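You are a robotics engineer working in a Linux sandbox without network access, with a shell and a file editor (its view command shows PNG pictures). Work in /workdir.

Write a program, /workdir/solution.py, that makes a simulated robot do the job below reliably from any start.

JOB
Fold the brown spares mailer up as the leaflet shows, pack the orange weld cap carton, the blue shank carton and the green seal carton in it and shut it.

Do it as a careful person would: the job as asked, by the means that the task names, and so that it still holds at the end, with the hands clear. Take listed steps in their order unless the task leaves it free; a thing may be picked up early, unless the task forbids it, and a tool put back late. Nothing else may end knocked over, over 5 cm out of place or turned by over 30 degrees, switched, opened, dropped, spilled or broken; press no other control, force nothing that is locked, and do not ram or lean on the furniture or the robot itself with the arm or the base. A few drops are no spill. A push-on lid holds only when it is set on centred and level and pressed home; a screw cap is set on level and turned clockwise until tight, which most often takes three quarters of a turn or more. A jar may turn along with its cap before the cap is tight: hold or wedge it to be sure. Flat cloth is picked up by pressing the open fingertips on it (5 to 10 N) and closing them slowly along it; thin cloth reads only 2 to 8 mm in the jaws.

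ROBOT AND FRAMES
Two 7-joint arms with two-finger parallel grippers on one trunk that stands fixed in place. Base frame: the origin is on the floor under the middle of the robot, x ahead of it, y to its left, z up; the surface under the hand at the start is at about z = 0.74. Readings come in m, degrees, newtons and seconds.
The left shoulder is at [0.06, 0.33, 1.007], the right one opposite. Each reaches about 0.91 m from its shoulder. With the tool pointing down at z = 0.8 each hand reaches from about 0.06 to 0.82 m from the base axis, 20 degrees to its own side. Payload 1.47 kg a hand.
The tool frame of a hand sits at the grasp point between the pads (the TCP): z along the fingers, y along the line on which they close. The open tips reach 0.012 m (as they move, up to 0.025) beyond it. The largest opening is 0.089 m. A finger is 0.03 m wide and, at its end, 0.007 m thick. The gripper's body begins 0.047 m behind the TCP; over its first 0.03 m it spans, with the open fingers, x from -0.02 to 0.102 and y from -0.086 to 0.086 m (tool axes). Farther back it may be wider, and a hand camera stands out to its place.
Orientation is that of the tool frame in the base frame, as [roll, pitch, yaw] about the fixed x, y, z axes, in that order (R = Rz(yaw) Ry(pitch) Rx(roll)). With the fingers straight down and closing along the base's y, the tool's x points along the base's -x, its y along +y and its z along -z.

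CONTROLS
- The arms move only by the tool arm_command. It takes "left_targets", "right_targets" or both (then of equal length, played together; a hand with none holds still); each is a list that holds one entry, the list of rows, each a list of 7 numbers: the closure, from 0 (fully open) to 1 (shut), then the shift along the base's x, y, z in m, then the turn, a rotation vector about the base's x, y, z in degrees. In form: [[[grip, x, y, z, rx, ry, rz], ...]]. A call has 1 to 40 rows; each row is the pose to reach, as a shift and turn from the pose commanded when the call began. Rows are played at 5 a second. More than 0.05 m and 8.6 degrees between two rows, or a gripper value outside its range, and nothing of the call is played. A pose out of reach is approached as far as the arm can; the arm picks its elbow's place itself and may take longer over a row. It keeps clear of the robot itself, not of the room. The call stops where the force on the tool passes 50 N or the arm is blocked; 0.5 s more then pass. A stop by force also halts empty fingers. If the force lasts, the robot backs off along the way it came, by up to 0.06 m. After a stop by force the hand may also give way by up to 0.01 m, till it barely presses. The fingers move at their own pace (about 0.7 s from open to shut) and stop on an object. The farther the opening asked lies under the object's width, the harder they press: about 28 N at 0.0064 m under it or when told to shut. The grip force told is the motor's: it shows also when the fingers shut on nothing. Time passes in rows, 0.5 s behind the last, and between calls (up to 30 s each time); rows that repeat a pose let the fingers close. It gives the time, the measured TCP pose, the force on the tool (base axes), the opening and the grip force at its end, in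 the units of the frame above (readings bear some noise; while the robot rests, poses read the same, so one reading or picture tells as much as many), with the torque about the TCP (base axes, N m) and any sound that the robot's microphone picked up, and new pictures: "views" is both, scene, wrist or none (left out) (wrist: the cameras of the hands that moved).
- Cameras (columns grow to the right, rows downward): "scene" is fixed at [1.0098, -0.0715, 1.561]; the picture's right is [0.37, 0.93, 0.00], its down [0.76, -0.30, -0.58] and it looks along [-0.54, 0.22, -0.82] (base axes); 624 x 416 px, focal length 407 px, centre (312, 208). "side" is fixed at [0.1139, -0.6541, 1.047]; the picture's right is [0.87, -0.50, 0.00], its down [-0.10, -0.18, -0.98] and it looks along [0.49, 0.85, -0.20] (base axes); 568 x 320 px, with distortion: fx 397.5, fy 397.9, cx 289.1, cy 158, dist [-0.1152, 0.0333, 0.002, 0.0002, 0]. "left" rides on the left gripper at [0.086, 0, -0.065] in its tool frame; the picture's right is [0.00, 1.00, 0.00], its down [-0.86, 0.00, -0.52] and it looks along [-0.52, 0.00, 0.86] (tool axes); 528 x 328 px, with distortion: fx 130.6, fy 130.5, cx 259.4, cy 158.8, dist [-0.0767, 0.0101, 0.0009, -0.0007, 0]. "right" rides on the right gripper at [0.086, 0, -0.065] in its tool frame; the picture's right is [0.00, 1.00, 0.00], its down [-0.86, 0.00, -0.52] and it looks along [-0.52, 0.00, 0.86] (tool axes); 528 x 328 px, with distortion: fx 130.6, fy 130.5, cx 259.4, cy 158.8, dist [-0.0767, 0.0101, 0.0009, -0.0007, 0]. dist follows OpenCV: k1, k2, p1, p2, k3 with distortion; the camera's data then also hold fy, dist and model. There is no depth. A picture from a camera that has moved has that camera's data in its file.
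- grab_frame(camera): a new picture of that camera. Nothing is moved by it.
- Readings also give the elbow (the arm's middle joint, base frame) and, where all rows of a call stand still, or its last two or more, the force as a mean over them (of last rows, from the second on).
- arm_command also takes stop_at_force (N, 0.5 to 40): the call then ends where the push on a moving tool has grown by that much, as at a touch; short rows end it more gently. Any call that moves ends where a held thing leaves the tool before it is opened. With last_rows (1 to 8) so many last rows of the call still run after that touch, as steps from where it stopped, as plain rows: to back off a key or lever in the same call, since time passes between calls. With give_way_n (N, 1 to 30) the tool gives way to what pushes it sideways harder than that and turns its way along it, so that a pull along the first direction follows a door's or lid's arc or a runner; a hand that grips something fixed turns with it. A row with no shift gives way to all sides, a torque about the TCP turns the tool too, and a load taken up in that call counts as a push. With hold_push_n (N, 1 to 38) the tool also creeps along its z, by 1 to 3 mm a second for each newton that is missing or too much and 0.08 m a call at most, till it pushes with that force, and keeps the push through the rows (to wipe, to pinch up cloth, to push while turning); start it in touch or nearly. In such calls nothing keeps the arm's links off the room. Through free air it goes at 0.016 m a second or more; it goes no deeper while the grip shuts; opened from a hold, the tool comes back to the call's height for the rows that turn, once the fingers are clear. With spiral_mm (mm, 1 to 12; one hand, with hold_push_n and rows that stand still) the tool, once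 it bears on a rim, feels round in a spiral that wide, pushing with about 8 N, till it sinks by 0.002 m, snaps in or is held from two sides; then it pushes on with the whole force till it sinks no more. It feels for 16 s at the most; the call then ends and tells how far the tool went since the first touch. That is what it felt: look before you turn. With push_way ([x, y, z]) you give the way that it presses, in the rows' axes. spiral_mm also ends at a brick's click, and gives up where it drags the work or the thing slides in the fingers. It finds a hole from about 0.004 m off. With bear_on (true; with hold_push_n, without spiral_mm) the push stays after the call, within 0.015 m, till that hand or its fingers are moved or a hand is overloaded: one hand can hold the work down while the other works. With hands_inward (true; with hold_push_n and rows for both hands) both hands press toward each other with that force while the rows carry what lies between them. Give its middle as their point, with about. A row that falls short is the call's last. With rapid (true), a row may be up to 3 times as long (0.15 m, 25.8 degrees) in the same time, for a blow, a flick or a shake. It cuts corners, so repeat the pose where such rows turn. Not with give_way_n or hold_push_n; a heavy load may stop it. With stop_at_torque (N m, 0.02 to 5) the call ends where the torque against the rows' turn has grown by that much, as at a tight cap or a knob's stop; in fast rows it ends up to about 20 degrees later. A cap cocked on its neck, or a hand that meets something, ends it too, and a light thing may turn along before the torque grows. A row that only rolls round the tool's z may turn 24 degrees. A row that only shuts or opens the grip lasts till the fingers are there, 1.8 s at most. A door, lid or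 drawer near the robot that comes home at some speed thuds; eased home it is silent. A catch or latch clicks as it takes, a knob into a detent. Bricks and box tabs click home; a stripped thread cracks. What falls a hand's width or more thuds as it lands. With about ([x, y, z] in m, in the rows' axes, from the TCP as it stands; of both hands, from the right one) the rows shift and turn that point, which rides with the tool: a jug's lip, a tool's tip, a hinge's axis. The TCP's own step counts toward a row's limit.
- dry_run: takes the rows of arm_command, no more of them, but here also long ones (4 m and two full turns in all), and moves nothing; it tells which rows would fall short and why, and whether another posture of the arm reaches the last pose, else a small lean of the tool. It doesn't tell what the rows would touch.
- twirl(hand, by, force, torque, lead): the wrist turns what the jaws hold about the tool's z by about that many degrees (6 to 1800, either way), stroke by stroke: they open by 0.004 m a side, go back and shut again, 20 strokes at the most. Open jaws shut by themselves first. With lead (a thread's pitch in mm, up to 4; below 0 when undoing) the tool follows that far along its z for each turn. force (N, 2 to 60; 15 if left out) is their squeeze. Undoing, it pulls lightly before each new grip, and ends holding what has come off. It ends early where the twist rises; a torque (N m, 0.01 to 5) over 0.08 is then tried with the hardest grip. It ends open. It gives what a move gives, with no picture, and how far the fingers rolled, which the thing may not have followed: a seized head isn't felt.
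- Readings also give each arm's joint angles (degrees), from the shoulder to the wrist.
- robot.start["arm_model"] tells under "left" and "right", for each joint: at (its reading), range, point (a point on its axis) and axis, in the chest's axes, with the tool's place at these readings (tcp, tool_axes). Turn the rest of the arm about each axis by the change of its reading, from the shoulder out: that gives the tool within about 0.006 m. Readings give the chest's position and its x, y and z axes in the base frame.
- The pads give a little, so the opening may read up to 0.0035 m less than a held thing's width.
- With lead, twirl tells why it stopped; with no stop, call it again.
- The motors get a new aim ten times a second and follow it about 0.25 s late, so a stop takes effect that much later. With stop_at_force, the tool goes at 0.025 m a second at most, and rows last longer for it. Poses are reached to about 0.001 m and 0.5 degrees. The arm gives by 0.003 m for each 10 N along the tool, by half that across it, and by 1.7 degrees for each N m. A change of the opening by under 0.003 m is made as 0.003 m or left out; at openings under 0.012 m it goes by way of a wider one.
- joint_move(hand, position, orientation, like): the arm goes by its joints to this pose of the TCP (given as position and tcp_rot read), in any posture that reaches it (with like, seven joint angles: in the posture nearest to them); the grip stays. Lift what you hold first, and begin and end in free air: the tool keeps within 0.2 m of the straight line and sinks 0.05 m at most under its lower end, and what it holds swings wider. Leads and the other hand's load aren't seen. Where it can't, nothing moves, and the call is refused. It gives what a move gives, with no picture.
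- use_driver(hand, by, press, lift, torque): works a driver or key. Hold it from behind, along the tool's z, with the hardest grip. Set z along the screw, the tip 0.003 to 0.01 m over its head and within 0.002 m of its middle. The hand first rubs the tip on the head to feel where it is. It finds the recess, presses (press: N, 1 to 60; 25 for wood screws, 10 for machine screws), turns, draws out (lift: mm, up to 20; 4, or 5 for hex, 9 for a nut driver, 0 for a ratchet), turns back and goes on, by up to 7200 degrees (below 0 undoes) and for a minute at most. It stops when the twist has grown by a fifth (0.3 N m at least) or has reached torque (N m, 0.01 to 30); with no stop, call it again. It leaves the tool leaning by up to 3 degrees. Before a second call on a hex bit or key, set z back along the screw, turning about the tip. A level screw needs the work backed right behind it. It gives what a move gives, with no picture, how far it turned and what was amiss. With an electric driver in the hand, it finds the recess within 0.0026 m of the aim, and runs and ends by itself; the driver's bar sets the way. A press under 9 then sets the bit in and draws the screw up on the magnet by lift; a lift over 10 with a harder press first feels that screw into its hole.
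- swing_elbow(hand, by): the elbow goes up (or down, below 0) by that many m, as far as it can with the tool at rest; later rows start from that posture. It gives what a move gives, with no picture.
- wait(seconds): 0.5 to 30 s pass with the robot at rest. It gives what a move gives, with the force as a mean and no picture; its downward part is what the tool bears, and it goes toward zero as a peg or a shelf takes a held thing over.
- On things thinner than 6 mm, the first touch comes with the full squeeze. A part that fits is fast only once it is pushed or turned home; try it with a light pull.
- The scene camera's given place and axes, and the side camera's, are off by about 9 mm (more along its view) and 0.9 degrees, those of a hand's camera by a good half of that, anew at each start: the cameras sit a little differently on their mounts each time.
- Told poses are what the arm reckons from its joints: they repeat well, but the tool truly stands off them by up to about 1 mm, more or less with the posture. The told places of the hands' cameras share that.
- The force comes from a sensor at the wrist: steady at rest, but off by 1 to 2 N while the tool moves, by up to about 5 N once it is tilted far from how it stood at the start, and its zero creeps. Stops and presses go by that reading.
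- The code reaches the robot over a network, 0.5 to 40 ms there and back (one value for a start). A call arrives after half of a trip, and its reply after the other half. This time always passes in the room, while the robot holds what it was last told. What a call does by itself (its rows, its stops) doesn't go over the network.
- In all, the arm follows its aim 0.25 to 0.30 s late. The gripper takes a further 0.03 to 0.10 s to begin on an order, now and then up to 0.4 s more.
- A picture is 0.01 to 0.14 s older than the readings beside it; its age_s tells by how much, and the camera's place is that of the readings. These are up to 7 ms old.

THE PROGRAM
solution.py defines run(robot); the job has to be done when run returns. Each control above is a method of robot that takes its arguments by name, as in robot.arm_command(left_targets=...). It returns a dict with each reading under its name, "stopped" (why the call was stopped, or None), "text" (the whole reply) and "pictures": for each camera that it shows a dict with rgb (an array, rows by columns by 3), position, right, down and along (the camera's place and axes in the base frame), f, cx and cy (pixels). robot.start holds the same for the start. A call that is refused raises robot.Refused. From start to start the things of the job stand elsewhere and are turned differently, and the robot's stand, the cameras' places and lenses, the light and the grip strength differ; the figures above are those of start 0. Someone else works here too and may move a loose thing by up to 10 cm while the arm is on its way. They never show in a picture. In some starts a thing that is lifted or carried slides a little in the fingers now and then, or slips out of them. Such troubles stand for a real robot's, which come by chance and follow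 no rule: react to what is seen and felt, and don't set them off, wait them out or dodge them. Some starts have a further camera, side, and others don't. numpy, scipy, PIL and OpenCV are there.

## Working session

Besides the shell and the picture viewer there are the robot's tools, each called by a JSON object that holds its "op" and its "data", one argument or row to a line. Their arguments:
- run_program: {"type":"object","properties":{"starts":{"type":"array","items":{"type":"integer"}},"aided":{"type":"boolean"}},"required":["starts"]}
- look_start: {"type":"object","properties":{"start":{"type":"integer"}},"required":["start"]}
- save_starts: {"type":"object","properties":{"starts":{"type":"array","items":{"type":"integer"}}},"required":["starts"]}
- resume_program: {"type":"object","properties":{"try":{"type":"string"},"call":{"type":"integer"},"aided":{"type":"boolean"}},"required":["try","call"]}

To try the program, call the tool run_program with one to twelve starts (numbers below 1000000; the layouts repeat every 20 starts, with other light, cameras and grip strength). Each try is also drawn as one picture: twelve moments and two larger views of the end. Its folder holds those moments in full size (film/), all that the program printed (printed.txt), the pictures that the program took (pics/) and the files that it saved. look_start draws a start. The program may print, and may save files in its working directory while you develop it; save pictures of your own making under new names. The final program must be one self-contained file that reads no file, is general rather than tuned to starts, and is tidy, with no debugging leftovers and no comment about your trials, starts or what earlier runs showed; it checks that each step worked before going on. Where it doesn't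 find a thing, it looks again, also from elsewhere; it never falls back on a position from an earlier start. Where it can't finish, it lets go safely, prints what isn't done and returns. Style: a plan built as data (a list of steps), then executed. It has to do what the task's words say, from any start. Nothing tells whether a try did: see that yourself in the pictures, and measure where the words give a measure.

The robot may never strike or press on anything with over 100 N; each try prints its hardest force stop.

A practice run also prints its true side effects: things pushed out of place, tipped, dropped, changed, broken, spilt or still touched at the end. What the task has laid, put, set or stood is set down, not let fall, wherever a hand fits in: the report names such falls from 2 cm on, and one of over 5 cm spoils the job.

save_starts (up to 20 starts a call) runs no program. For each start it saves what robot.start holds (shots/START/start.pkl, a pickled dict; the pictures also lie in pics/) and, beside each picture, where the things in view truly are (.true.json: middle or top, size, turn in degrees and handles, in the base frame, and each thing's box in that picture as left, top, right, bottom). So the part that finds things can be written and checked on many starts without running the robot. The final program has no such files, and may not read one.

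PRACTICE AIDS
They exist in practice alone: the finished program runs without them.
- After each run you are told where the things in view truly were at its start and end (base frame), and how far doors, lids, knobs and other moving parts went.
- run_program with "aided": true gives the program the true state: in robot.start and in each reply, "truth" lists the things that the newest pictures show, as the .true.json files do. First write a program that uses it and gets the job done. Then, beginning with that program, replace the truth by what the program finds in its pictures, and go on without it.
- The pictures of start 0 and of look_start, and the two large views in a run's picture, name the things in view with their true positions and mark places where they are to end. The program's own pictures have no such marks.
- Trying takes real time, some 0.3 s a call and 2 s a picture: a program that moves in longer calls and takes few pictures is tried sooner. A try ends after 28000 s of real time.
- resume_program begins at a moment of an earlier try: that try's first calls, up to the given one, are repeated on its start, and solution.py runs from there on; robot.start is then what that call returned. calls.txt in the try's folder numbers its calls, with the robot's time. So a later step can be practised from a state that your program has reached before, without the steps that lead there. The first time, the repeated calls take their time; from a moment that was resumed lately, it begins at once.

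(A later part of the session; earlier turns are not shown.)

{"op": "run_program", "data": {
  "starts": [52,43,55,47,68,45]
}}

```text
start 52: the program ran to its end; ended at 897 s after 422 calls; force stops 0; side effects: none; picture: runs/103_start52/film.png
truly, at the start (base frame, m): brown spares mailer middle [0.4, 0.005, 0.741], turned -97.0 degrees; orange weld cap carton middle [0.305, 0.416, 0.753], turned -145.0 degrees; brown spares mailer inside top [0.403, 0.004, 0.743], turned -97.0 degrees; blue shank carton middle [0.327, -0.283, 0.753], turned -29.0 degrees; green seal carton middle [0.343, 0.257, 0.75], turned 49.0 degrees; brown spares mailer right back ear middle [0.462, -0.118, 0.741], turned to 0.0 degrees (shut 90.0, open 0.0); brown spares mailer right wall top middle [0.381, -0.142, 0.741], turned to 0.0 degrees (shut 90.0, open 0.0); brown spares mailer right outer wall middle [0.384, -0.113, 0.741], turned to -0.0 degrees (shut 90.0, open 0.0); brown spares mailer right inner wall middle [0.377, -0.17, 0.741], turned to 0.0 degrees (shut 90.0, open 0.0); brown spares mailer right lid wing middle [0.544, -0.115, 0.741], turned to 0.0 degrees (shut 90.0, open 0.0); brown spares mailer back wall middle [0.479, -0.006, 0.741], turned to -0.0 degrees (shut 90.0, open 0.0); brown spares mailer right front ear middle [0.307, -0.098, 0.741], turned to -0.0 degrees (shut 90.0, open 0.0); brown spares mailer left inner wall middle [0.422, 0.179, 0.741], turned to 0.0 degrees (shut 90.0, open 0.0); brown spares mailer lid middle [0.556, -0.016, 0.741], turned to -0.0 degrees (shut 90.0, open 0.0); brown spares mailer left wall top middle [0.419, 0.151, 0.741], turned to 0.0 degrees (shut 90.0, open 0.0); brown spares mailer left outer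 wall middle [0.415, 0.123, 0.741], turned to -0.0 degrees (shut 90.0, open 0.0)
truly, at the end (base frame, m): brown spares mailer middle [0.399, 0.022, 0.741], turned -91.0 degrees; orange weld cap carton middle [0.424, 0.057, 0.756], turned 87.0 degrees; brown spares mailer inside top [0.403, 0.022, 0.743], turned -91.0 degrees; blue shank carton middle [0.383, 0.005, 0.756], turned -91.0 degrees; green seal carton middle [0.421, -0.014, 0.753], turned -92.0 degrees; brown spares mailer right wall top middle [0.397, -0.068, 0.792], turned to 92.6 degrees (shut 90.0, open 0.0); brown spares mailer left wall top middle [0.401, 0.112, 0.792], turned to 91.4 degrees (shut 90.0, open 0.0); brown spares mailer right outer wall middle [0.397, -0.072, 0.767], turned to 89.4 degrees (shut 90.0, open 0.0); brown spares mailer left outer wall middle [0.402, 0.115, 0.767], turned to 89.4 degrees (shut 90.0, open 0.0); brown spares mailer right lid wing middle [0.397, -0.061, 0.772], turned to 88.7 degrees (shut 90.0, open 0.0); brown spares mailer right inner wall middle [0.397, -0.065, 0.767], turned to 86.6 degrees (shut 90.0, open 0.0); brown spares mailer left lid wing middle [0.401, 0.104, 0.772], turned to 88.7 degrees (shut 90.0, open 0.0); brown spares mailer left inner wall middle [0.401, 0.108, 0.767], turned to 87.8 degrees (shut 90.0, open 0.0); brown spares mailer right back ear middle [0.427, -0.069, 0.765], turned to 89.5 degrees (shut 90.0, open 0.0); brown spares mailer left front ear middle [0.37, 0.113, 0.766], turned to 89.5 degrees (shut 90.0, open 0.0); brown spares mailer right front ear middle [0.366, -0.068, 0.766], turned to 89.4 degrees (shut 90.0, open 0.0)
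truly, parts that move: brown spares mailer right back ear turns from 90 (shut) to 0 (open) degrees: 0 at the start, -27.9 to 141.9 on the way, 89.5 at the end; brown spares mailer right wall top turns from 90 (shut) to 0 (open) degrees: 0 at the start, -0.1 to 99.2 on the way, 92.6 at the end; brown spares mailer right outer wall turns from 90 (shut) to 0 (open) degrees: -0 at the start, -0 to 90.6 on the way, 89.4 at the end; brown spares mailer right inner wall turns from 90 (shut) to 0 (open) degrees: 0 at the start, 0 to 109.4 on the way, 86.6 at the end; brown spares mailer right lid wing turns from 90 (shut) to 0 (open) degrees: 0 at the start, 0 to 148.8 on the way, 88.7 at the end; brown spares mailer back wall turns from 90 (shut) to 0 (open) degrees: -0 at the start, -0 to 148.3 on the way, 91.4 at the end; brown spares mailer right front ear turns from 90 (shut) to 0 (open) degrees: -0 at the start, -45 to 148.7 on the way, 89.4 at the end; brown spares mailer left inner wall turns from 90 (shut) to 0 (open) degrees: 0 at the start, 0 to 110.1 on the way, 87.8 at the end
Trouble: the green carton slipped out of the hand
Trouble: the green carton slipped out of the hand
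The mailer is folded, packed and shut.

start 43: the program ran to its end; ended at 842 s after 376 calls; force stops 0; side effects: none; picture: runs/103_start43/film.png
truly, at the start (base frame, m): brown spares mailer middle [0.472, -0.154, 0.741], turned 86.0 degrees; orange weld cap carton middle [0.332, 0.345, 0.753], turned 154.0 degrees; brown spares mailer inside top [0.468, -0.154, 0.743], turned 86.0 degrees; blue shank carton middle [0.346, -0.324, 0.753], turned -52.0 degrees; green seal carton middle [0.347, 0.097, 0.75], turned -91.0 degrees; brown spares mailer left inner wall middle [0.459, -0.33, 0.741], turned to 0.0 degrees (shut 90.0, open 0.0); brown spares mailer left wall top middle [0.461, -0.301, 0.741], turned to 0.0 degrees (shut 90.0, open 0.0); brown spares mailer left outer wall middle [0.463, -0.273, 0.741], turned to -0.0 degrees (shut 90.0, open 0.0); brown spares mailer right inner wall middle [0.486, 0.022, 0.741], turned to 0.0 degrees (shut 90.0, open 0.0); brown spares mailer left back ear middle [0.386, -0.261, 0.741], turned to 0.0 degrees (shut 90.0, open 0.0); brown spares mailer left front ear middle [0.542, -0.273, 0.741], turned to -0.0 degrees (shut 90.0, open 0.0); brown spares mailer right wall top middle [0.484, -0.007, 0.741], turned to 0.0 degrees (shut 90.0, open 0.0); brown spares mailer right outer wall middle [0.482, -0.035, 0.741], turned to -0.0 degrees (shut 90.0, open 0.0); brown spares mailer right back ear middle [0.403, -0.035, 0.741], turned to 0.0 degrees (shut 90.0, open 0.0); brown spares mailer left lid wing middle [0.306, -0.242, 0.741], turned to 0.0 degrees (shut 90.0, open 0.0); brown spares mailer right front ear middle [0.559, -0.047, 0.741], turned to -0.0 degrees (shut 90.0, open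 0.0)
truly, at the end (base frame, m): brown spares mailer middle [0.401, 0.029, 0.741], turned -92.0 degrees; orange weld cap carton middle [0.43, 0.065, 0.756], turned -93.0 degrees; brown spares mailer inside top [0.405, 0.029, 0.743], turned -92.0 degrees; blue shank carton middle [0.384, 0.013, 0.756], turned -92.0 degrees; green seal carton middle [0.424, -0.005, 0.753], turned -91.0 degrees; brown spares mailer right wall top middle [0.398, -0.061, 0.792], turned to 92.6 degrees (shut 90.0, open 0.0); brown spares mailer left wall top middle [0.403, 0.119, 0.792], turned to 91.5 degrees (shut 90.0, open 0.0); brown spares mailer right outer wall middle [0.398, -0.064, 0.767], turned to 89.5 degrees (shut 90.0, open 0.0); brown spares mailer left outer wall middle [0.404, 0.123, 0.767], turned to 89.4 degrees (shut 90.0, open 0.0); brown spares mailer right lid wing middle [0.398, -0.053, 0.772], turned to 88.7 degrees (shut 90.0, open 0.0); brown spares mailer left lid wing middle [0.403, 0.111, 0.772], turned to 88.7 degrees (shut 90.0, open 0.0); brown spares mailer right inner wall middle [0.398, -0.057, 0.767], turned to 86.6 degrees (shut 90.0, open 0.0); brown spares mailer left inner wall middle [0.403, 0.115, 0.767], turned to 87.7 degrees (shut 90.0, open 0.0); brown spares mailer left front ear middle [0.373, 0.12, 0.766], turned to 89.4 degrees (shut 90.0, open 0.0); brown spares mailer right back ear middle [0.428, -0.062, 0.765], turned to 89.5 degrees (shut 90.0, open 0.0); brown spares mailer right front ear middle [0.367, -0.06, 0.766], turned to 89.5 degrees (shut 90.0, open 0.0)
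truly, parts that move: brown spares mailer left inner wall turns from 90 (shut) to 0 (open) degrees: 0 at the start, 0 to 110 on the way, 87.7 at the end; brown spares mailer left wall top turns from 90 (shut) to 0 (open) degrees: 0 at the start, -0.2 to 98 on the way, 91.5 at the end; brown spares mailer left outer wall turns from 90 (shut) to 0 (open) degrees: -0 at the start, -0 to 90.6 on the way, 89.4 at the end; brown spares mailer right inner wall turns from 90 (shut) to 0 (open) degrees: 0 at the start, 0 to 109.7 on the way, 86.6 at the end; brown spares mailer left back ear turns from 90 (shut) to 0 (open) degrees: 0 at the start, -26.6 to 139.7 on the way, 89.5 at the end; brown spares mailer left front ear turns from 90 (shut) to 0 (open) degrees: -0 at the start, -51.3 to 145.4 on the way, 89.4 at the end; brown spares mailer right wall top turns from 90 (shut) to 0 (open) degrees: 0 at the start, -0.1 to 99.2 on the way, 92.6 at the end; brown spares mailer right outer wall turns from 90 (shut) to 0 (open) degrees: -0 at the start, -0 to 90.6 on the way, 89.5 at the end
Trouble: the green carton slipped out of the hand
The mailer is folded, packed and shut.

start 55: the program ran to its end; ended at 891 s after 407 calls; force stops 0; side effects: none; picture: runs/103_start55/film.png
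truly, at the start (base frame, m): brown spares mailer middle [0.504, -0.005, 0.741], turned 51.0 degrees; orange weld cap carton middle [0.624, 0.266, 0.753], turned -37.0 degrees; brown spares mailer inside top [0.501, -0.002, 0.743], turned 51.0 degrees; blue shank carton middle [0.322, -0.275, 0.753], turned 62.0 degrees; green seal carton middle [0.448, 0.277, 0.75], turned -6.0 degrees; brown spares mailer right lid wing middle [0.443, 0.173, 0.741], turned to 0.0 degrees (shut 90.0, open 0.0); brown spares mailer right back ear middle [0.514, 0.133, 0.741], turned to 0.0 degrees (shut 90.0, open 0.0); brown spares mailer left wall top middle [0.412, -0.12, 0.741], turned to 0.0 degrees (shut 90.0, open 0.0); brown spares mailer left outer wall middle [0.43, -0.098, 0.741], turned to -0.0 degrees (shut 90.0, open 0.0); brown spares mailer left inner wall middle [0.394, -0.142, 0.741], turned to 0.0 degrees (shut 90.0, open 0.0); brown spares mailer left front ear middle [0.494, -0.142, 0.741], turned to -0.0 degrees (shut 90.0, open 0.0); brown spares mailer left back ear middle [0.372, -0.044, 0.741], turned to 0.0 degrees (shut 90.0, open 0.0); brown spares mailer lid middle [0.381, 0.094, 0.741], turned to -0.0 degrees (shut 90.0, open 0.0); brown spares mailer tuck flap middle [0.324, 0.14, 0.741], turned to -0.0 degrees (shut 90.0, open 0.0); brown spares mailer right inner wall middle [0.615, 0.133, 0.741], turned to 0.0 degrees (shut 90.0, open 0.0); brown spares mailer right wall top middle [0.597, 0.11, 0.741], turned to 0.0 degrees (shut 90.0, open 0.0)
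truly, at the end (base frame, m): brown spares mailer middle [0.402, 0.024, 0.741], turned -92.0 degrees; orange weld cap carton middle [0.428, 0.06, 0.756], turned -93.0 degrees; brown spares mailer inside top [0.406, 0.024, 0.743], turned -92.0 degrees; blue shank carton middle [0.386, 0.009, 0.756], turned -92.0 degrees; green seal carton middle [0.427, -0.011, 0.753], turned 88.0 degrees; brown spares mailer right wall top middle [0.399, -0.066, 0.792], turned to 92.6 degrees (shut 90.0, open 0.0); brown spares mailer left wall top middle [0.405, 0.115, 0.792], turned to 91.3 degrees (shut 90.0, open 0.0); brown spares mailer right outer wall middle [0.399, -0.069, 0.767], turned to 89.5 degrees (shut 90.0, open 0.0); brown spares mailer left outer wall middle [0.405, 0.118, 0.767], turned to 89.4 degrees (shut 90.0, open 0.0); brown spares mailer right lid wing middle [0.399, -0.058, 0.772], turned to 88.7 degrees (shut 90.0, open 0.0); brown spares mailer right inner wall middle [0.399, -0.062, 0.767], turned to 86.6 degrees (shut 90.0, open 0.0); brown spares mailer left lid wing middle [0.405, 0.107, 0.772], turned to 88.7 degrees (shut 90.0, open 0.0); brown spares mailer left inner wall middle [0.405, 0.111, 0.767], turned to 87.9 degrees (shut 90.0, open 0.0); brown spares mailer right back ear middle [0.429, -0.067, 0.765], turned to 89.5 degrees (shut 90.0, open 0.0); brown spares mailer left front ear middle [0.374, 0.116, 0.766], turned to 89.4 degrees (shut 90.0, open 0.0); brown spares mailer right front ear middle [0.368, -0.065, 0.766], turned to 89.5 degrees (shut 90.0, open 0.0)
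truly, parts that move: brown spares mailer right lid wing turns from 90 (shut) to 0 (open) degrees: 0 at the start, 0 to 150.3 on the way, 88.7 at the end; brown spares mailer right back ear turns from 90 (shut) to 0 (open) degrees: 0 at the start, -27.8 to 141.2 on the way, 89.5 at the end; brown spares mailer left wall top turns from 90 (shut) to 0 (open) degrees: 0 at the start, -0.2 to 96.8 on the way, 91.3 at the end; brown spares mailer left outer wall turns from 90 (shut) to 0 (open) degrees: -0 at the start, -0 to 90.6 on the way, 89.4 at the end; brown spares mailer left inner wall turns from 90 (shut) to 0 (open) degrees: 0 at the start, 0 to 109.6 on the way, 87.9 at the end; brown spares mailer left front ear turns from 90 (shut) to 0 (open) degrees: -0 at the start, -37.2 to 144.3 on the way, 89.4 at the end; brown spares mailer left back ear turns from 90 (shut) to 0 (open) degrees: 0 at the start, -27.8 to 141.1 on the way, 89.5 at the end; brown spares mailer lid turns from 90 (shut) to 0 (open) degrees: -0 at the start, -2.6 to 91.1 on the way, 91 at the end
The mailer is folded, packed and shut.

start 47: the program ran to its end; ended at 778 s after 348 calls; force stops 0; side effects: none; picture: runs/103_start47/film.png
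truly, at the start (base frame, m): brown spares mailer middle [0.42, -0.09, 0.741], turned -15.0 degrees; orange weld cap carton middle [0.441, 0.254, 0.753], turned -138.0 degrees; brown spares mailer inside top [0.421, -0.086, 0.743], turned -15.0 degrees; blue shank carton middle [0.303, -0.371, 0.753], turned -129.0 degrees; green seal carton middle [0.298, 0.343, 0.75], turned 10.0 degrees; brown spares mailer front wall middle [0.399, -0.166, 0.741], turned to 0.0 degrees (shut 90.0, open 0.0); brown spares mailer right front ear middle [0.508, -0.195, 0.741], turned to -0.0 degrees (shut 90.0, open 0.0); brown spares mailer right outer wall middle [0.534, -0.121, 0.741], turned to -0.0 degrees (shut 90.0, open 0.0); brown spares mailer tuck flap middle [0.482, 0.134, 0.741], turned to -0.0 degrees (shut 90.0, open 0.0); brown spares mailer right wall top middle [0.562, -0.129, 0.741], turned to 0.0 degrees (shut 90.0, open 0.0); brown spares mailer lid middle [0.462, 0.062, 0.741], turned to -0.0 degrees (shut 90.0, open 0.0); brown spares mailer left front ear middle [0.29, -0.135, 0.741], turned to -0.0 degrees (shut 90.0, open 0.0); brown spares mailer back wall middle [0.441, -0.013, 0.741], turned to -0.0 degrees (shut 90.0, open 0.0); brown spares mailer left lid wing middle [0.365, 0.09, 0.741], turned to 0.0 degrees (shut 90.0, open 0.0); brown spares mailer right inner wall middle [0.589, -0.137, 0.741], turned to 0.0 degrees (shut 90.0, open 0.0); brown spares mailer right back ear middle [0.55, -0.044, 0.741], turned to 0.0 degrees (shut 90.0, open 0.0)
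truly, at the end (base frame, m): brown spares mailer middle [0.399, 0.025, 0.741], turned -91.0 degrees; orange weld cap carton middle [0.425, 0.061, 0.756], turned -91.0 degrees; brown spares mailer inside top [0.403, 0.025, 0.743], turned -91.0 degrees; blue shank carton middle [0.385, 0.011, 0.756], turned 89.0 degrees; green seal carton middle [0.425, -0.01, 0.753], turned 90.0 degrees; brown spares mailer right wall top middle [0.398, -0.065, 0.792], turned to 92.5 degrees (shut 90.0, open 0.0); brown spares mailer left wall top middle [0.4, 0.115, 0.792], turned to 91.4 degrees (shut 90.0, open 0.0); brown spares mailer right outer wall middle [0.398, -0.069, 0.767], turned to 89.5 degrees (shut 90.0, open 0.0); brown spares mailer left outer wall middle [0.4, 0.119, 0.767], turned to 89.4 degrees (shut 90.0, open 0.0); brown spares mailer right lid wing middle [0.398, -0.057, 0.772], turned to 88.7 degrees (shut 90.0, open 0.0); brown spares mailer left lid wing middle [0.4, 0.107, 0.772], turned to 88.7 degrees (shut 90.0, open 0.0); brown spares mailer right inner wall middle [0.398, -0.061, 0.767], turned to 86.7 degrees (shut 90.0, open 0.0); brown spares mailer left inner wall middle [0.4, 0.111, 0.767], turned to 87.8 degrees (shut 90.0, open 0.0); brown spares mailer right back ear middle [0.428, -0.065, 0.765], turned to 89.5 degrees (shut 90.0, open 0.0); brown spares mailer left front ear middle [0.369, 0.115, 0.766], turned to 89.4 degrees (shut 90.0, open 0.0); brown spares mailer right front ear middle [0.367, -0.065, 0.766], turned to 89.5 degrees (shut 90.0, open 0.0)
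truly, parts that move: brown spares mailer front wall turns from 90 (shut) to 0 (open) degrees: 0 at the start, 0 to 152.6 on the way, 89 at the end; brown spares mailer right front ear turns from 90 (shut) to 0 (open) degrees: -0 at the start, -51.2 to 147.7 on the way, 89.5 at the end; brown spares mailer right outer wall turns from 90 (shut) to 0 (open) degrees: -0 at the start, -0 to 90.6 on the way, 89.5 at the end; brown spares mailer tuck flap turns from 90 (shut) to 0 (open) degrees: -0 at the start, -0 to 135.1 on the way, 88.5 at the end; brown spares mailer right wall top turns from 90 (shut) to 0 (open) degrees: 0 at the start, -0.1 to 99.1 on the way, 92.5 at the end; brown spares mailer lid turns from 90 (shut) to 0 (open) degrees: -0 at the start, -2.7 to 91.1 on the way, 91 at the end; brown spares mailer left front ear turns from 90 (shut) to 0 (open) degrees: -0 at the start, -51.2 to 146.9 on the way, 89.4 at the end; brown spares mailer back wall turns from 90 (shut) to 0 (open) degrees: -0 at the start, -0 to 147.7 on the way, 91.4 at the end
The mailer is folded, packed and shut.

start 68: the program ran to its end; ended at 864 s after 398 calls; force stops 0; side effects: none; picture: runs/103_start68/film.png
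truly, at the start (base frame, m): brown spares mailer middle [0.339, 0.031, 0.741], turned -106.0 degrees; orange weld cap carton middle [0.26, 0.4, 0.753], turned 61.0 degrees; brown spares mailer inside top [0.343, 0.03, 0.743], turned -106.0 degrees; blue shank carton middle [0.33, -0.254, 0.753], turned 153.0 degrees; green seal carton middle [0.405, 0.382, 0.75], turned 154.0 degrees; brown spares mailer tuck flap middle [0.561, -0.034, 0.741], turned to -0.0 degrees (shut 90.0, open 0.0); brown spares mailer lid middle [0.49, -0.013, 0.741], turned to -0.0 degrees (shut 90.0, open 0.0); leaflet middle [0.736, 0.063, 0.873], turned -94.0 degrees; brown spares mailer left lid wing middle [0.519, 0.083, 0.741], turned to 0.0 degrees (shut 90.0, open 0.0); brown spares mailer right lid wing middle [0.463, -0.11, 0.741], turned to 0.0 degrees (shut 90.0, open 0.0); brown spares mailer back wall middle [0.415, 0.009, 0.741], turned to -0.0 degrees (shut 90.0, open 0.0); brown spares mailer left back ear middle [0.446, 0.118, 0.741], turned to 0.0 degrees (shut 90.0, open 0.0); brown spares mailer right back ear middle [0.382, -0.1, 0.741], turned to 0.0 degrees (shut 90.0, open 0.0); red hose coupler middle [0.38, 0.61, 0.748], turned 0.0 degrees; brown spares mailer left outer wall middle [0.372, 0.145, 0.741], turned to -0.0 degrees (shut 90.0, open 0.0); blue hose coupler middle [0.31, 0.61, 0.748], turned 0.0 degrees
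truly, at the end (base frame, m): brown spares mailer middle [0.4, 0.026, 0.741], turned -90.0 degrees; orange weld cap carton middle [0.424, 0.063, 0.756], turned -90.0 degrees; brown spares mailer inside top [0.404, 0.026, 0.743], turned -90.0 degrees; blue shank carton middle [0.386, 0.012, 0.756], turned 90.0 degrees; green seal carton middle [0.425, -0.008, 0.753], turned -90.0 degrees; brown spares mailer left wall top middle [0.4, 0.117, 0.792], turned to 91.4 degrees (shut 90.0, open 0.0); brown spares mailer right wall top middle [0.401, -0.064, 0.792], turned to 93.8 degrees (shut 90.0, open 0.0); brown spares mailer left outer wall middle [0.4, 0.12, 0.767], turned to 89.4 degrees (shut 90.0, open 0.0); brown spares mailer right outer wall middle [0.401, -0.067, 0.767], turned to 89.5 degrees (shut 90.0, open 0.0); brown spares mailer left lid wing middle [0.4, 0.109, 0.772], turned to 88.7 degrees (shut 90.0, open 0.0); brown spares mailer right lid wing middle [0.4, -0.056, 0.772], turned to 87.5 degrees (shut 90.0, open 0.0); brown spares mailer left inner wall middle [0.4, 0.113, 0.767], turned to 87.8 degrees (shut 90.0, open 0.0); brown spares mailer right inner wall middle [0.401, -0.06, 0.767], turned to 86.5 degrees (shut 90.0, open 0.0); brown spares mailer left front ear middle [0.369, 0.117, 0.766], turned to 89.4 degrees (shut 90.0, open 0.0); brown spares mailer left back ear middle [0.43, 0.117, 0.765], turned to 89.5 degrees (shut 90.0, open 0.0); brown spares mailer right back ear middle [0.43, -0.064, 0.765], turned to 89.5 degrees (shut 90.0, open 0.0)
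truly, parts that move: brown spares mailer tuck flap turns from 90 (shut) to 0 (open) degrees: -0 at the start, -0 to 136.2 on the way, 88.5 at the end; brown spares mailer lid turns from 90 (shut) to 0 (open) degrees: -0 at the start, -2.9 to 91.1 on the way, 91 at the end; brown spares mailer left lid wing turns from 90 (shut) to 0 (open) degrees: 0 at the start, -0.4 to 148.2 on the way, 88.7 at the end; brown spares mailer right lid wing turns from 90 (shut) to 0 (open) degrees: 0 at the start, 0 to 145.9 on the way, 87.5 at the end; brown spares mailer back wall turns from 90 (shut) to 0 (open) degrees: -0 at the start, -0 to 148.6 on the way, 91.4 at the end; brown spares mailer left back ear turns from 90 (shut) to 0 (open) degrees: 0 at the start, -28.7 to 141.6 on the way, 89.5 at the end; brown spares mailer right back ear turns from 90 (shut) to 0 (open) degrees: 0 at the start, -28.7 to 141.2 on the way, 89.5 at the end; brown spares mailer left outer wall turns from 90 (shut) to 0 (open) degrees: -0 at the start, -0 to 90.6 on the way, 89.4 at the end
Trouble: a pose is out of reach
Trouble: a pose is out of reach
The mailer is folded, packed and shut.

start 45: the program ran to its end; ended at 797 s after 356 calls; force stops 0; side effects: none; picture: runs/103_start45/film.png
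truly, at the start (base frame, m): brown spares mailer middle [0.615, -0.033, 0.741], turned 107.0 degrees; orange weld cap carton middle [0.584, 0.335, 0.753], turned -104.0 degrees; brown spares mailer inside top [0.611, -0.035, 0.743], turned 107.0 degrees; blue shank carton middle [0.459, -0.318, 0.753], turned 129.0 degrees; green seal carton middle [0.45, 0.229, 0.75], turned -144.0 degrees; brown spares mailer right back ear middle [0.507, 0.053, 0.741], turned to 0.0 degrees (shut 90.0, open 0.0); brown spares mailer right inner wall middle [0.564, 0.135, 0.741], turned to 0.0 degrees (shut 90.0, open 0.0); brown spares mailer right lid wing middle [0.434, 0.017, 0.741], turned to 0.0 degrees (shut 90.0, open 0.0); brown spares mailer right wall top middle [0.572, 0.108, 0.741], turned to 0.0 degrees (shut 90.0, open 0.0); brown spares mailer right outer wall middle [0.581, 0.081, 0.741], turned to -0.0 degrees (shut 90.0, open 0.0); brown spares mailer tuck flap middle [0.393, -0.1, 0.741], turned to -0.0 degrees (shut 90.0, open 0.0); brown spares mailer lid middle [0.464, -0.079, 0.741], turned to -0.0 degrees (shut 90.0, open 0.0); brown spares mailer left lid wing middle [0.491, -0.175, 0.741], turned to 0.0 degrees (shut 90.0, open 0.0); brown spares mailer right front ear middle [0.657, 0.097, 0.741], turned to -0.0 degrees (shut 90.0, open 0.0); brown spares mailer back wall middle [0.538, -0.056, 0.741], turned to -0.0 degrees (shut 90.0, open 0.0); brown spares mailer left back ear middle [0.572, -0.164, 0.741], turned to 0.0 degrees (shut 90.0, open 0.0)
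truly, at the end (base frame, m): brown spares mailer middle [0.494, 0.02, 0.741], turned -90.0 degrees; orange weld cap carton middle [0.518, 0.057, 0.756], turned 90.0 degrees; brown spares mailer inside top [0.498, 0.02, 0.743], turned -90.0 degrees; blue shank carton middle [0.481, 0.004, 0.756], turned 91.0 degrees; green seal carton middle [0.521, -0.014, 0.753], turned -89.0 degrees; brown spares mailer right wall top middle [0.494, -0.07, 0.792], turned to 92.6 degrees (shut 90.0, open 0.0); brown spares mailer left wall top middle [0.493, 0.111, 0.793], turned to 87.4 degrees (shut 90.0, open 0.0); brown spares mailer right outer wall middle [0.494, -0.073, 0.767], turned to 89.5 degrees (shut 90.0, open 0.0); brown spares mailer left outer wall middle [0.493, 0.114, 0.767], turned to 89.4 degrees (shut 90.0, open 0.0); brown spares mailer right lid wing middle [0.494, -0.062, 0.772], turned to 88.7 degrees (shut 90.0, open 0.0); brown spares mailer left lid wing middle [0.493, 0.103, 0.772], turned to 88.8 degrees (shut 90.0, open 0.0); brown spares mailer right inner wall middle [0.494, -0.066, 0.767], turned to 86.6 degrees (shut 90.0, open 0.0); brown spares mailer left inner wall middle [0.493, 0.107, 0.768], turned to 91.8 degrees (shut 90.0, open 0.0); brown spares mailer right front ear middle [0.463, -0.07, 0.766], turned to 89.4 degrees (shut 90.0, open 0.0); brown spares mailer left front ear middle [0.462, 0.11, 0.766], turned to 89.4 degrees (shut 90.0, open 0.0); brown spares mailer left back ear middle [0.523, 0.111, 0.765], turned to 89.5 degrees (shut 90.0, open 0.0)
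truly, parts that move: brown spares mailer right back ear turns from 90 (shut) to 0 (open) degrees: 0 at the start, -26.8 to 141.8 on the way, 89.5 at the end; brown spares mailer right inner wall turns from 90 (shut) to 0 (open) degrees: 0 at the start, 0 to 109.3 on the way, 86.6 at the end; brown spares mailer right lid wing turns from 90 (shut) to 0 (open) degrees: 0 at the start, 0 to 149.3 on the way, 88.7 at the end; brown spares mailer right wall top turns from 90 (shut) to 0 (open) degrees: 0 at the start, -0.1 to 98.9 on the way, 92.6 at the end; brown spares mailer right outer wall turns from 90 (shut) to 0 (open) degrees: -0 at the start, -0 to 90.6 on the way, 89.5 at the end; brown spares mailer tuck flap turns from 90 (shut) to 0 (open) degrees: -0 at the start, -0 to 133.5 on the way, 88.5 at the end; brown spares mailer lid turns from 90 (shut) to 0 (open) degrees: -0 at the start, -2.5 to 91.1 on the way, 91 at the end; brown spares mailer left lid wing turns from 90 (shut) to 0 (open) degrees: 0 at the start, 0 to 151 on the way, 88.8 at the end
The mailer is folded, packed and shut.
```

```bash
cd /workdir; ls; ls runs | tail -5; cmp solution.py runs/103_start45/solution.py && echo same; wc -l solution.py
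```

```text
B
D
L
X
Y
Z
geo.py
mont.py
pics
rect.py
runs
shots
sol_094.py
sol_101.py
solution.py
src
src_049
src_053
src_073
src_082
src_093
src_101
start0
top.py
v
103_start45
103_start47
103_start52
103_start55
103_start68
same
1353 solution.py
```

```bash
cd /workdir; cat runs/103_start68/printed.txt; grep -n -i "reach\|short" runs/103_start68/calls.txt | head -20
```

```text
Trouble: a pose is out of reach
Trouble: a pose is out of reach
The mailer is folded, packed and shut.
```

```bash
cd /workdir; cp -r src src_103; cp solution.py sol_103.py; sed -n 1,330p solution.py
```

```text
"""Folds the spares mailer as its leaflet shows, packs the three cartons in it and shuts it.

PLAN, at the end of the file, lists the steps. With each go the creases that it has to leave folded,
as their expected, least and greatest angles. The hands' cameras find the things and check each step
against a model of the blank.
"""
import re
from collections import namedtuple
from contextlib import suppress
from itertools import product

import cv2
import numpy as np
from scipy.optimize import least_squares
from scipy.spatial.transform import Rotation

HANDS = ('left', 'right')
OPEN = 88.8
TABLE_TOP = 740.
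SHOULDER = np.array([330, 60])
TO_BASE = np.array([[0., 1, 0], [-1, 0, 0], [0, 0, 1]])


class Trouble(Exception):
    """A step did not work."""


def cos_sin(degrees):
    return np.array([np.cos(np.radians(degrees)), np.sin(np.radians(degrees))])


def turned(points, degrees):
    c, s = cos_sin(degrees)
    return np.asarray(points, float) @ np.array([[c, s], [-s, c]])


def wrap(degrees, period=360):
    return (degrees + period / 2) % period - period / 2


def attitude(cam, lean):
    """Tool axes: fingers down, camera toward azimuth cam, body leaning by the vector lean."""
    tilt = Rotation.from_rotvec([-lean[1], lean[0], 0], degrees=True)
    return (tilt * Rotation.from_euler('z', cam, degrees=True)).as_matrix() * [1, -1, -1]


def tip_reach(width):
    """How far the finger tips stand beyond the TCP at this opening."""
    return np.sqrt(55 ** 2 - (width / 2 - 9) ** 2) - 29.9


def pose(x, y, z, cam, lean=(0, 0), width=0):
    """A hand's pose: the point midway between its tips, its attitude and its opening."""
    return np.array([x, y, z, cam, *lean, width], float)


def standing(x, y, z, cam, lean=(0, 0), width=0):
    """The pose whose lowest tip corner is at height z."""
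    up = np.abs(attitude(cam, lean)[2])
    return pose(x, y, z + 15 * up[0] + (width / 2 + 7) * up[1], cam, lean, width)


def shifted(p, x=0, y=0, z=0, width=None):
    q = p + [x, y, z, 0, 0, 0, 0]
    q[6] = p[6] if width is None else width
    return q


def drawn_back(p, distance, width=None):
    """The pose from which the fingers come to p along their own length."""
    return shifted(p, *attitude(p[3], p[4:6])[:, 2] * -distance, width)


def mirrored(p, side):
    """A pose written for the right side of the box, on the side +1 (right) or -1 (left)."""
    return p if side > 0 else p * [-1, 1, 1, -1, -1, 1, 1] + [0, 0, 0, 180, 0, 0, 0]


def placed(p, frame):
    """A pose given in a frame (x, y, yaw), in the table's frame."""
    return np.array([*(turned(p[:2], frame[2]) + frame[:2]), p[2], p[3] + frame[2],
                     *turned(p[4:6], frame[2]), p[6]])


def inverse(frame):
    return np.array([*-turned(frame[:2], -frame[2]), -frame[2]])


def bearing_and_roll(hand, p):
    """The angles of the arm's first and last joint with the elbow up and the hand upright at p."""
    side = 1 if hand == 'right' else -1
    bearing = np.degrees(np.arctan2(SHOULDER[0] - side * p[0], p[1] - SHOULDER[1]))
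    return bearing, bearing + (90 - p[3]) * side


def untwisted(hand, p):
    """The pose, turned about the vertical as far as is needed to keep the wrist well within its range."""
    roll = bearing_and_roll(hand, p)[1]
    turn = (roll - np.clip(roll, -150, 150)) * (1 if hand == 'right' else -1)
    return np.r_[p[:3], p[3] + turn, turned(p[4:6], turn), p[6]]


class Arms:
    """Moves the hands through poses in the table's frame: mm, x to the right, y ahead, z from the top."""

    def __init__(self, robot):
        self.robot = robot
        self.reply = robot.start
        self.top = TABLE_TOP
        self.clicks = 0
        self.aim = {h: self.measured(h, 270 if h == 'right' else -90) for h in HANDS}

    def tcp(self, p):
        axes = TO_BASE @ attitude(p[3], p[4:6])
        return (TO_BASE @ p[:3] + [0, 0, self.top] - axes[:, 2] * tip_reach(p[6])) / 1000, axes

    def width(self, hand):
        return self.reply[hand + '_grip_width'] * 1000

    def force(self, hand):
        return TO_BASE.T @ self.reply.get(hand + '_mean force', self.reply[hand + '_ft_force'])

    def measured(self, hand, cam=None, width=None):
        cam = self.aim[hand][3] if cam is None else cam
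        width = self.width(hand) if width is None else width
        axes = TO_BASE.T @ Rotation.from_euler('xyz', self.reply[hand + '_tcp_rot'], degrees=True).as_matrix()
        tip = TO_BASE.T @ self.reply[hand + '_position'] * 1000 + axes[:, 2] * tip_reach(width)
        out = np.hypot(*axes[:2, 2])
        lean = -axes[:2, 2] * np.degrees(np.arctan2(out, -axes[2, 2])) / max(out, 1e-9)
        flat = attitude(0, lean).T @ axes[:, 0]
        return pose(*tip - [0, 0, self.top], cam + wrap(np.degrees(np.arctan2(-flat[1], flat[0])) - cam), lean, width)

    def take_stock(self):
        """In free air: where a hand is not at the pose that it was sent to, goes on from where it is."""
        for hand in HANDS:
            seen = self.measured(hand, width=self.aim[hand][6])
            if np.abs(seen - self.aim[hand]).max() > 2.5:
                self.aim[hand] = seen

    def rows(self, paths, speed, hold):
        count = max(map(len, paths.values()))
        paths = {h: np.array([self.aim[h], *p, *[p[-1]] * (count - len(p))]) for h, p in paths.items()}
        rows = {h: [] for h in paths}
        for i in range(count):
            steps = [p[i + 1] - p[i] for p in paths.values()]
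            n = max(max(np.linalg.norm(d[:3]) * 5 / speed, (abs(d[3]) + np.hypot(*d[4:6])) / 8) for d in steps)
            for h, p in paths.items():
                rows[h] += list(np.linspace(p[i], p[i + 1], max(1, int(np.ceil(n))) + 1)[1:])
        return {h: r + r[-1:] * hold for h, r in rows.items()}

    def command(self, hand, rows):
        start, start_axes = self.tcp(self.aim[hand])
        out = []
        for p in rows:
            point, axes = self.tcp(p)
            turn = Rotation.from_matrix(axes @ start_axes.T).as_rotvec(degrees=True)
            out.append([float(np.clip(1 - p[6] / OPEN, 0, 1)), *(point - start).tolist(), *turn.tolist()])
        return [out]

    def move(self, paths, speed=200, hold=0, feel=None):
        """Plays the hands' paths together. With feel (N), ends at a touch and tells whether there was one."""
        rows = self.rows(paths, speed, hold)
        resting = {h: self.aim[h] for h in HANDS if h not in rows}
        options = {} if feel is None else {'stop_at_force': feel}
        while True:
            batch = {h: r[:40] for h, r in rows.items()}
            done = len(next(iter(batch.values())))
            self.reply = self.robot.arm_command(
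                **{h + '_targets': self.command(h, r) for h, r in batch.items()}, **options)
            self.clicks += str(self.reply.get('heard')).count('click')
            stopped = self.reply['stopped']
            if stopped or 'short by' in self.reply['text']:
                self.aim = {h: self.measured(h, batch[h][done // 2][3] if h in batch else None,
                                             self.aim[h][6] if feel or h not in batch else None) for h in HANDS}
                if stopped and feel:
                    return True
                if not stopped or 'held thing' not in stopped:
                    raise Trouble(stopped or 'a pose is out of reach')
                done = max(1, int(re.search(r'row (\d+)', stopped).group(1)) - 1)
                rows.update({h: [p] * len(next(iter(rows.values()))) for h, p in resting.items()})
            else:
                self.aim.update({h: r[-1] for h, r in batch.items()})
            rows = {h: r[done:] for h, r in rows.items()}
            if not next(iter(rows.values())):
                return False

    def swing(self, hand, p):
        """Goes by the joints to a pose in free air, with the elbow up and the wrist untwisted."""
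        bearing, roll = bearing_and_roll(hand, p)
        point, axes = self.tcp(shifted(p, width=self.aim[hand][6]))
        self.reply = self.robot.joint_move(
            hand=hand, position=point.tolist(), like=[float(bearing), 0, 0, 115, 0, 70, float(wrap(roll))],
            orientation=Rotation.from_matrix(axes).as_euler('xyz', degrees=True).tolist())
        self.aim[hand] = shifted(p, width=self.aim[hand][6])


CARD = 2.5
HINGE_Z = 1.4
BASE_X, BASE_Y = 93.3, 54.1
WALL = 50.5
EAR_X = 90.
LID_Y, TUCK_Y = 105.1, 209.7
WING_X = 82.


def make_panels():
    """The flat blank in its own frame (mm; y toward the lid): for each panel its parent, crease and outline."""
    def strip(half, y0, y1):
        return [(-half, y0), (half, y0), (half, y1), (-half, y1)]

    panels = {
        'base': (None, (0, 0), (1, 0), strip(BASE_X, -BASE_Y, BASE_Y)),
        'front': ('base', (0, -BASE_Y), (0, -1), strip(EAR_X, -BASE_Y - WALL, -BASE_Y)),
        'back': ('base', (0, BASE_Y), (0, 1), strip(EAR_X, BASE_Y, LID_Y)),
        'lid': ('back', (0, LID_Y), (0, 1), strip(WING_X, LID_Y, TUCK_Y)),
        'tuck': ('lid', (0, TUCK_Y), (0, 1), [(-79, TUCK_Y), (79, TUCK_Y), (79, 234), (73, 248), (59, 254),
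                                              (-59, 254), (-73, 248), (-79, 234)]),
    }
    ear = np.array([(90, 56.5), (140.5, 56.5), (140.5, 85), (115, 101.5), (90, 103)])
    for side in (1, -1):
        for name, parent, outline in (
                ('front ear', 'front', ear * [1, -1]), ('back ear', 'back', ear),
                ('wing', 'lid', [(WING_X, 108), (96, 113), (108, 127), (124, 152), (124, 188), (WING_X, 202)]),
                ('outer', 'base', [(BASE_X, -54), (144.4, -54), (144.4, 54), (BASE_X, 54)]),
                ('top', ('outer', side), [(144.4, -51), (151.2, -51), (151.2, 51), (144.4, 51)]),
                ('inner', ('top', side), [(151.2, -51), (200, -48), (200, 48), (151.2, 51)])):
            outline = np.multiply(outline, [side, 1])
            panels[name, side] = parent, outline[0], (side, 0), outline
    return panels


PANELS = make_panels()


def panel_places(angles):
    """Each panel's turn and shift from its flat place, for the given angles of the creases."""
    places = {None: (np.eye(3), np.zeros(3))}
    for name, (parent, crease, out, _) in PANELS.items():
        axes, shift = places[parent]
        fold = cv2.Rodrigues(np.radians(angles.get(name, 0.)) * np.array([out[1], -out[0], 0.]))[0]
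        pivot = np.array([*crease, HINGE_Z])
        places[name] = axes @ fold, shift + axes @ (pivot - fold @ pivot)
    return places


MOUNT_SPREAD = np.array([4, 4, 6, .5, .5, .5])
CARTONS = {'blue': (105, 28, 26), 'green': (48, 38, 20), 'orange': (56, 38, 26)}
LOOSE = ['front', 'back', 'lid', 'tuck', *product(('wing', 'front ear', 'back ear'), (1, -1))]
CORNERS = np.array([(x, y, z) for x in (-.5, .5) for y in (-.5, .5) for z in (0, 1)])
BODY_SLOPE = .66
AROUND = cos_sin(np.arange(0, 360, 10))


class View:
    """A hand camera's picture, white-balanced on the table, with the camera's place in the table's frame."""

    def __init__(self, hand, picture, top):
        self.hand = hand
        self.place = TO_BASE.T @ picture['position'] * 1000 - [0, 0, top]
        self.axes = TO_BASE.T @ np.array([picture[k] for k in ('right', 'down', 'along')]).T
        self.focal = np.array([picture['f'], picture.get('fy', picture['f'])])
        self.centre = np.array([picture['cx'], picture['cy']])
        self.distortion = np.array(picture.get('dist', np.zeros(5)), float)
        rgb = picture['rgb'].astype(np.float32) + 3
        upper = rgb[:len(rgb) * 2 // 3].reshape(-1, 3)
        pale = upper[(upper.min(1) > .72 * upper.max(1)) & (upper.max(1) > 90)]
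        self.rgb = rgb / (np.median(pale, 0) if len(pale) else np.float32(180))
        red, green, blue = cv2.split(cv2.GaussianBlur(self.rgb, (3, 3), .6))
        level = (red + green + blue) / 3 + .15
        rosy, sunny = (red - green) / level, (green - blue) / level
        self.dark = self.rgb.max(2) < .3
        self.dark[int(self.centre[1] + BODY_SLOPE * self.focal[1]):] = True
        self.brown = (rosy + sunny > .17) & (sunny > .7 * rosy) & (sunny < 2.2 * rosy)
        warm = rosy - .8 * sunny
        card_warmth = np.median(warm[self.brown]) if self.brown.sum() > 1500 else .02
        redder = (rosy - 1.2 * sunny > .055) | (warm > card_warmth + .07)
        deeper = (red > .6) & (rosy + sunny > .5) & (rosy > .5 * sunny)
        self.colours = {'orange': (red - green > .09) & (sunny > -.02) & (redder | deeper),
                        'green': (rosy < -.07) & (sunny > -.02), 'blue': (sunny < -.17) & (rosy < 0)}
        self.evidence = np.where(self.dark, 0, np.where(self.brown, 1, -1)).astype(np.float32)
        self.card = self.rgb[..., 0] - self.rgb[..., 2]

    def patches(self, colour):
        """The pixels of each patch of this colour."""
        mask = cv2.filter2D(np.uint8(self.colours[colour]), -1, np.ones((3, 3))) * self.colours[colour] > 2
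        count, labels, stats, _ = cv2.connectedComponentsWithStats(cv2.dilate(np.uint8(mask), np.ones((5, 5))))
        return [np.argwhere((labels == i) & mask)[:, ::-1] for i in range(1, count) if 90 < stats[i, 4] < 20000]

    def ground(self, pixel, mount, z):
        """Where a pixel's ray meets the height z, and the size of a pixel there."""
        place, axes = self.frame(mount)
        flat = cv2.undistortPoints(np.array([[(pixel - self.centre) / self.focal]]), np.eye(3), self.distortion)
        ray = axes @ [*flat[0, 0], 1]
        depth = (z - place[2]) / min(ray[2], -.01)
        return (place + depth * ray)[:2], depth / self.focal[0]

    def frame(self, mount):
        return self.place + self.axes @ mount[:3], self.axes @ cv2.Rodrigues(np.radians(mount[3:]))[0]

    def project(self, points, mount):
        place, axes = self.frame(mount)
        local = (points - place) @ axes
        x, y = np.moveaxis(np.clip(local[..., :2] / np.maximum(local[..., 2:], 1), -4, 4), -1, 0)
        k1, k2, p1, p2, k3 = self.distortion
        r = x * x + y * y
        radial = 1 + r * (k1 + r * (k2 + r * k3))
        return np.stack([x * radial + 2 * p1 * x * y + p2 * (r + 2 * x * x),
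                         y * radial + 2 * p2 * x * y + p1 * (r + 2 * y * y)], -1) * self.focal + self.centre


def sample(image, pixels):
    """The image at a grid of pixel places; 0 outside it."""
    return cv2.remap(image.astype(np.float32), pixels.astype(np.float32), None, cv2.INTER_LINEAR)


def rim(outline, step):
    corners = np.array(outline, float)
    return np.vstack([np.linspace(a, b, int(np.ceil(np.hypot(*b - a) / step)), endpoint=False)
                      for a, b in zip(corners, np.roll(corners, -1, 0))])


RIMS = {name: rim(panel[3], 5) for name, panel in PANELS.items()}
RIM_ENDS = np.cumsum([len(r) for r in RIMS.values()])


def card_rims(box, angles):
    """The rims of all panels in the table's frame, and the panels' normals there."""
    places = panel_places(angles)
    yaw = cv2.Rodrigues(np.radians([0., 0., box[2]]))[0]
    points = [np.c_[r, np.full(len(r), HINGE_Z)] @ places[n][0].T + places[n][1] for n, r in RIMS.items()]
```

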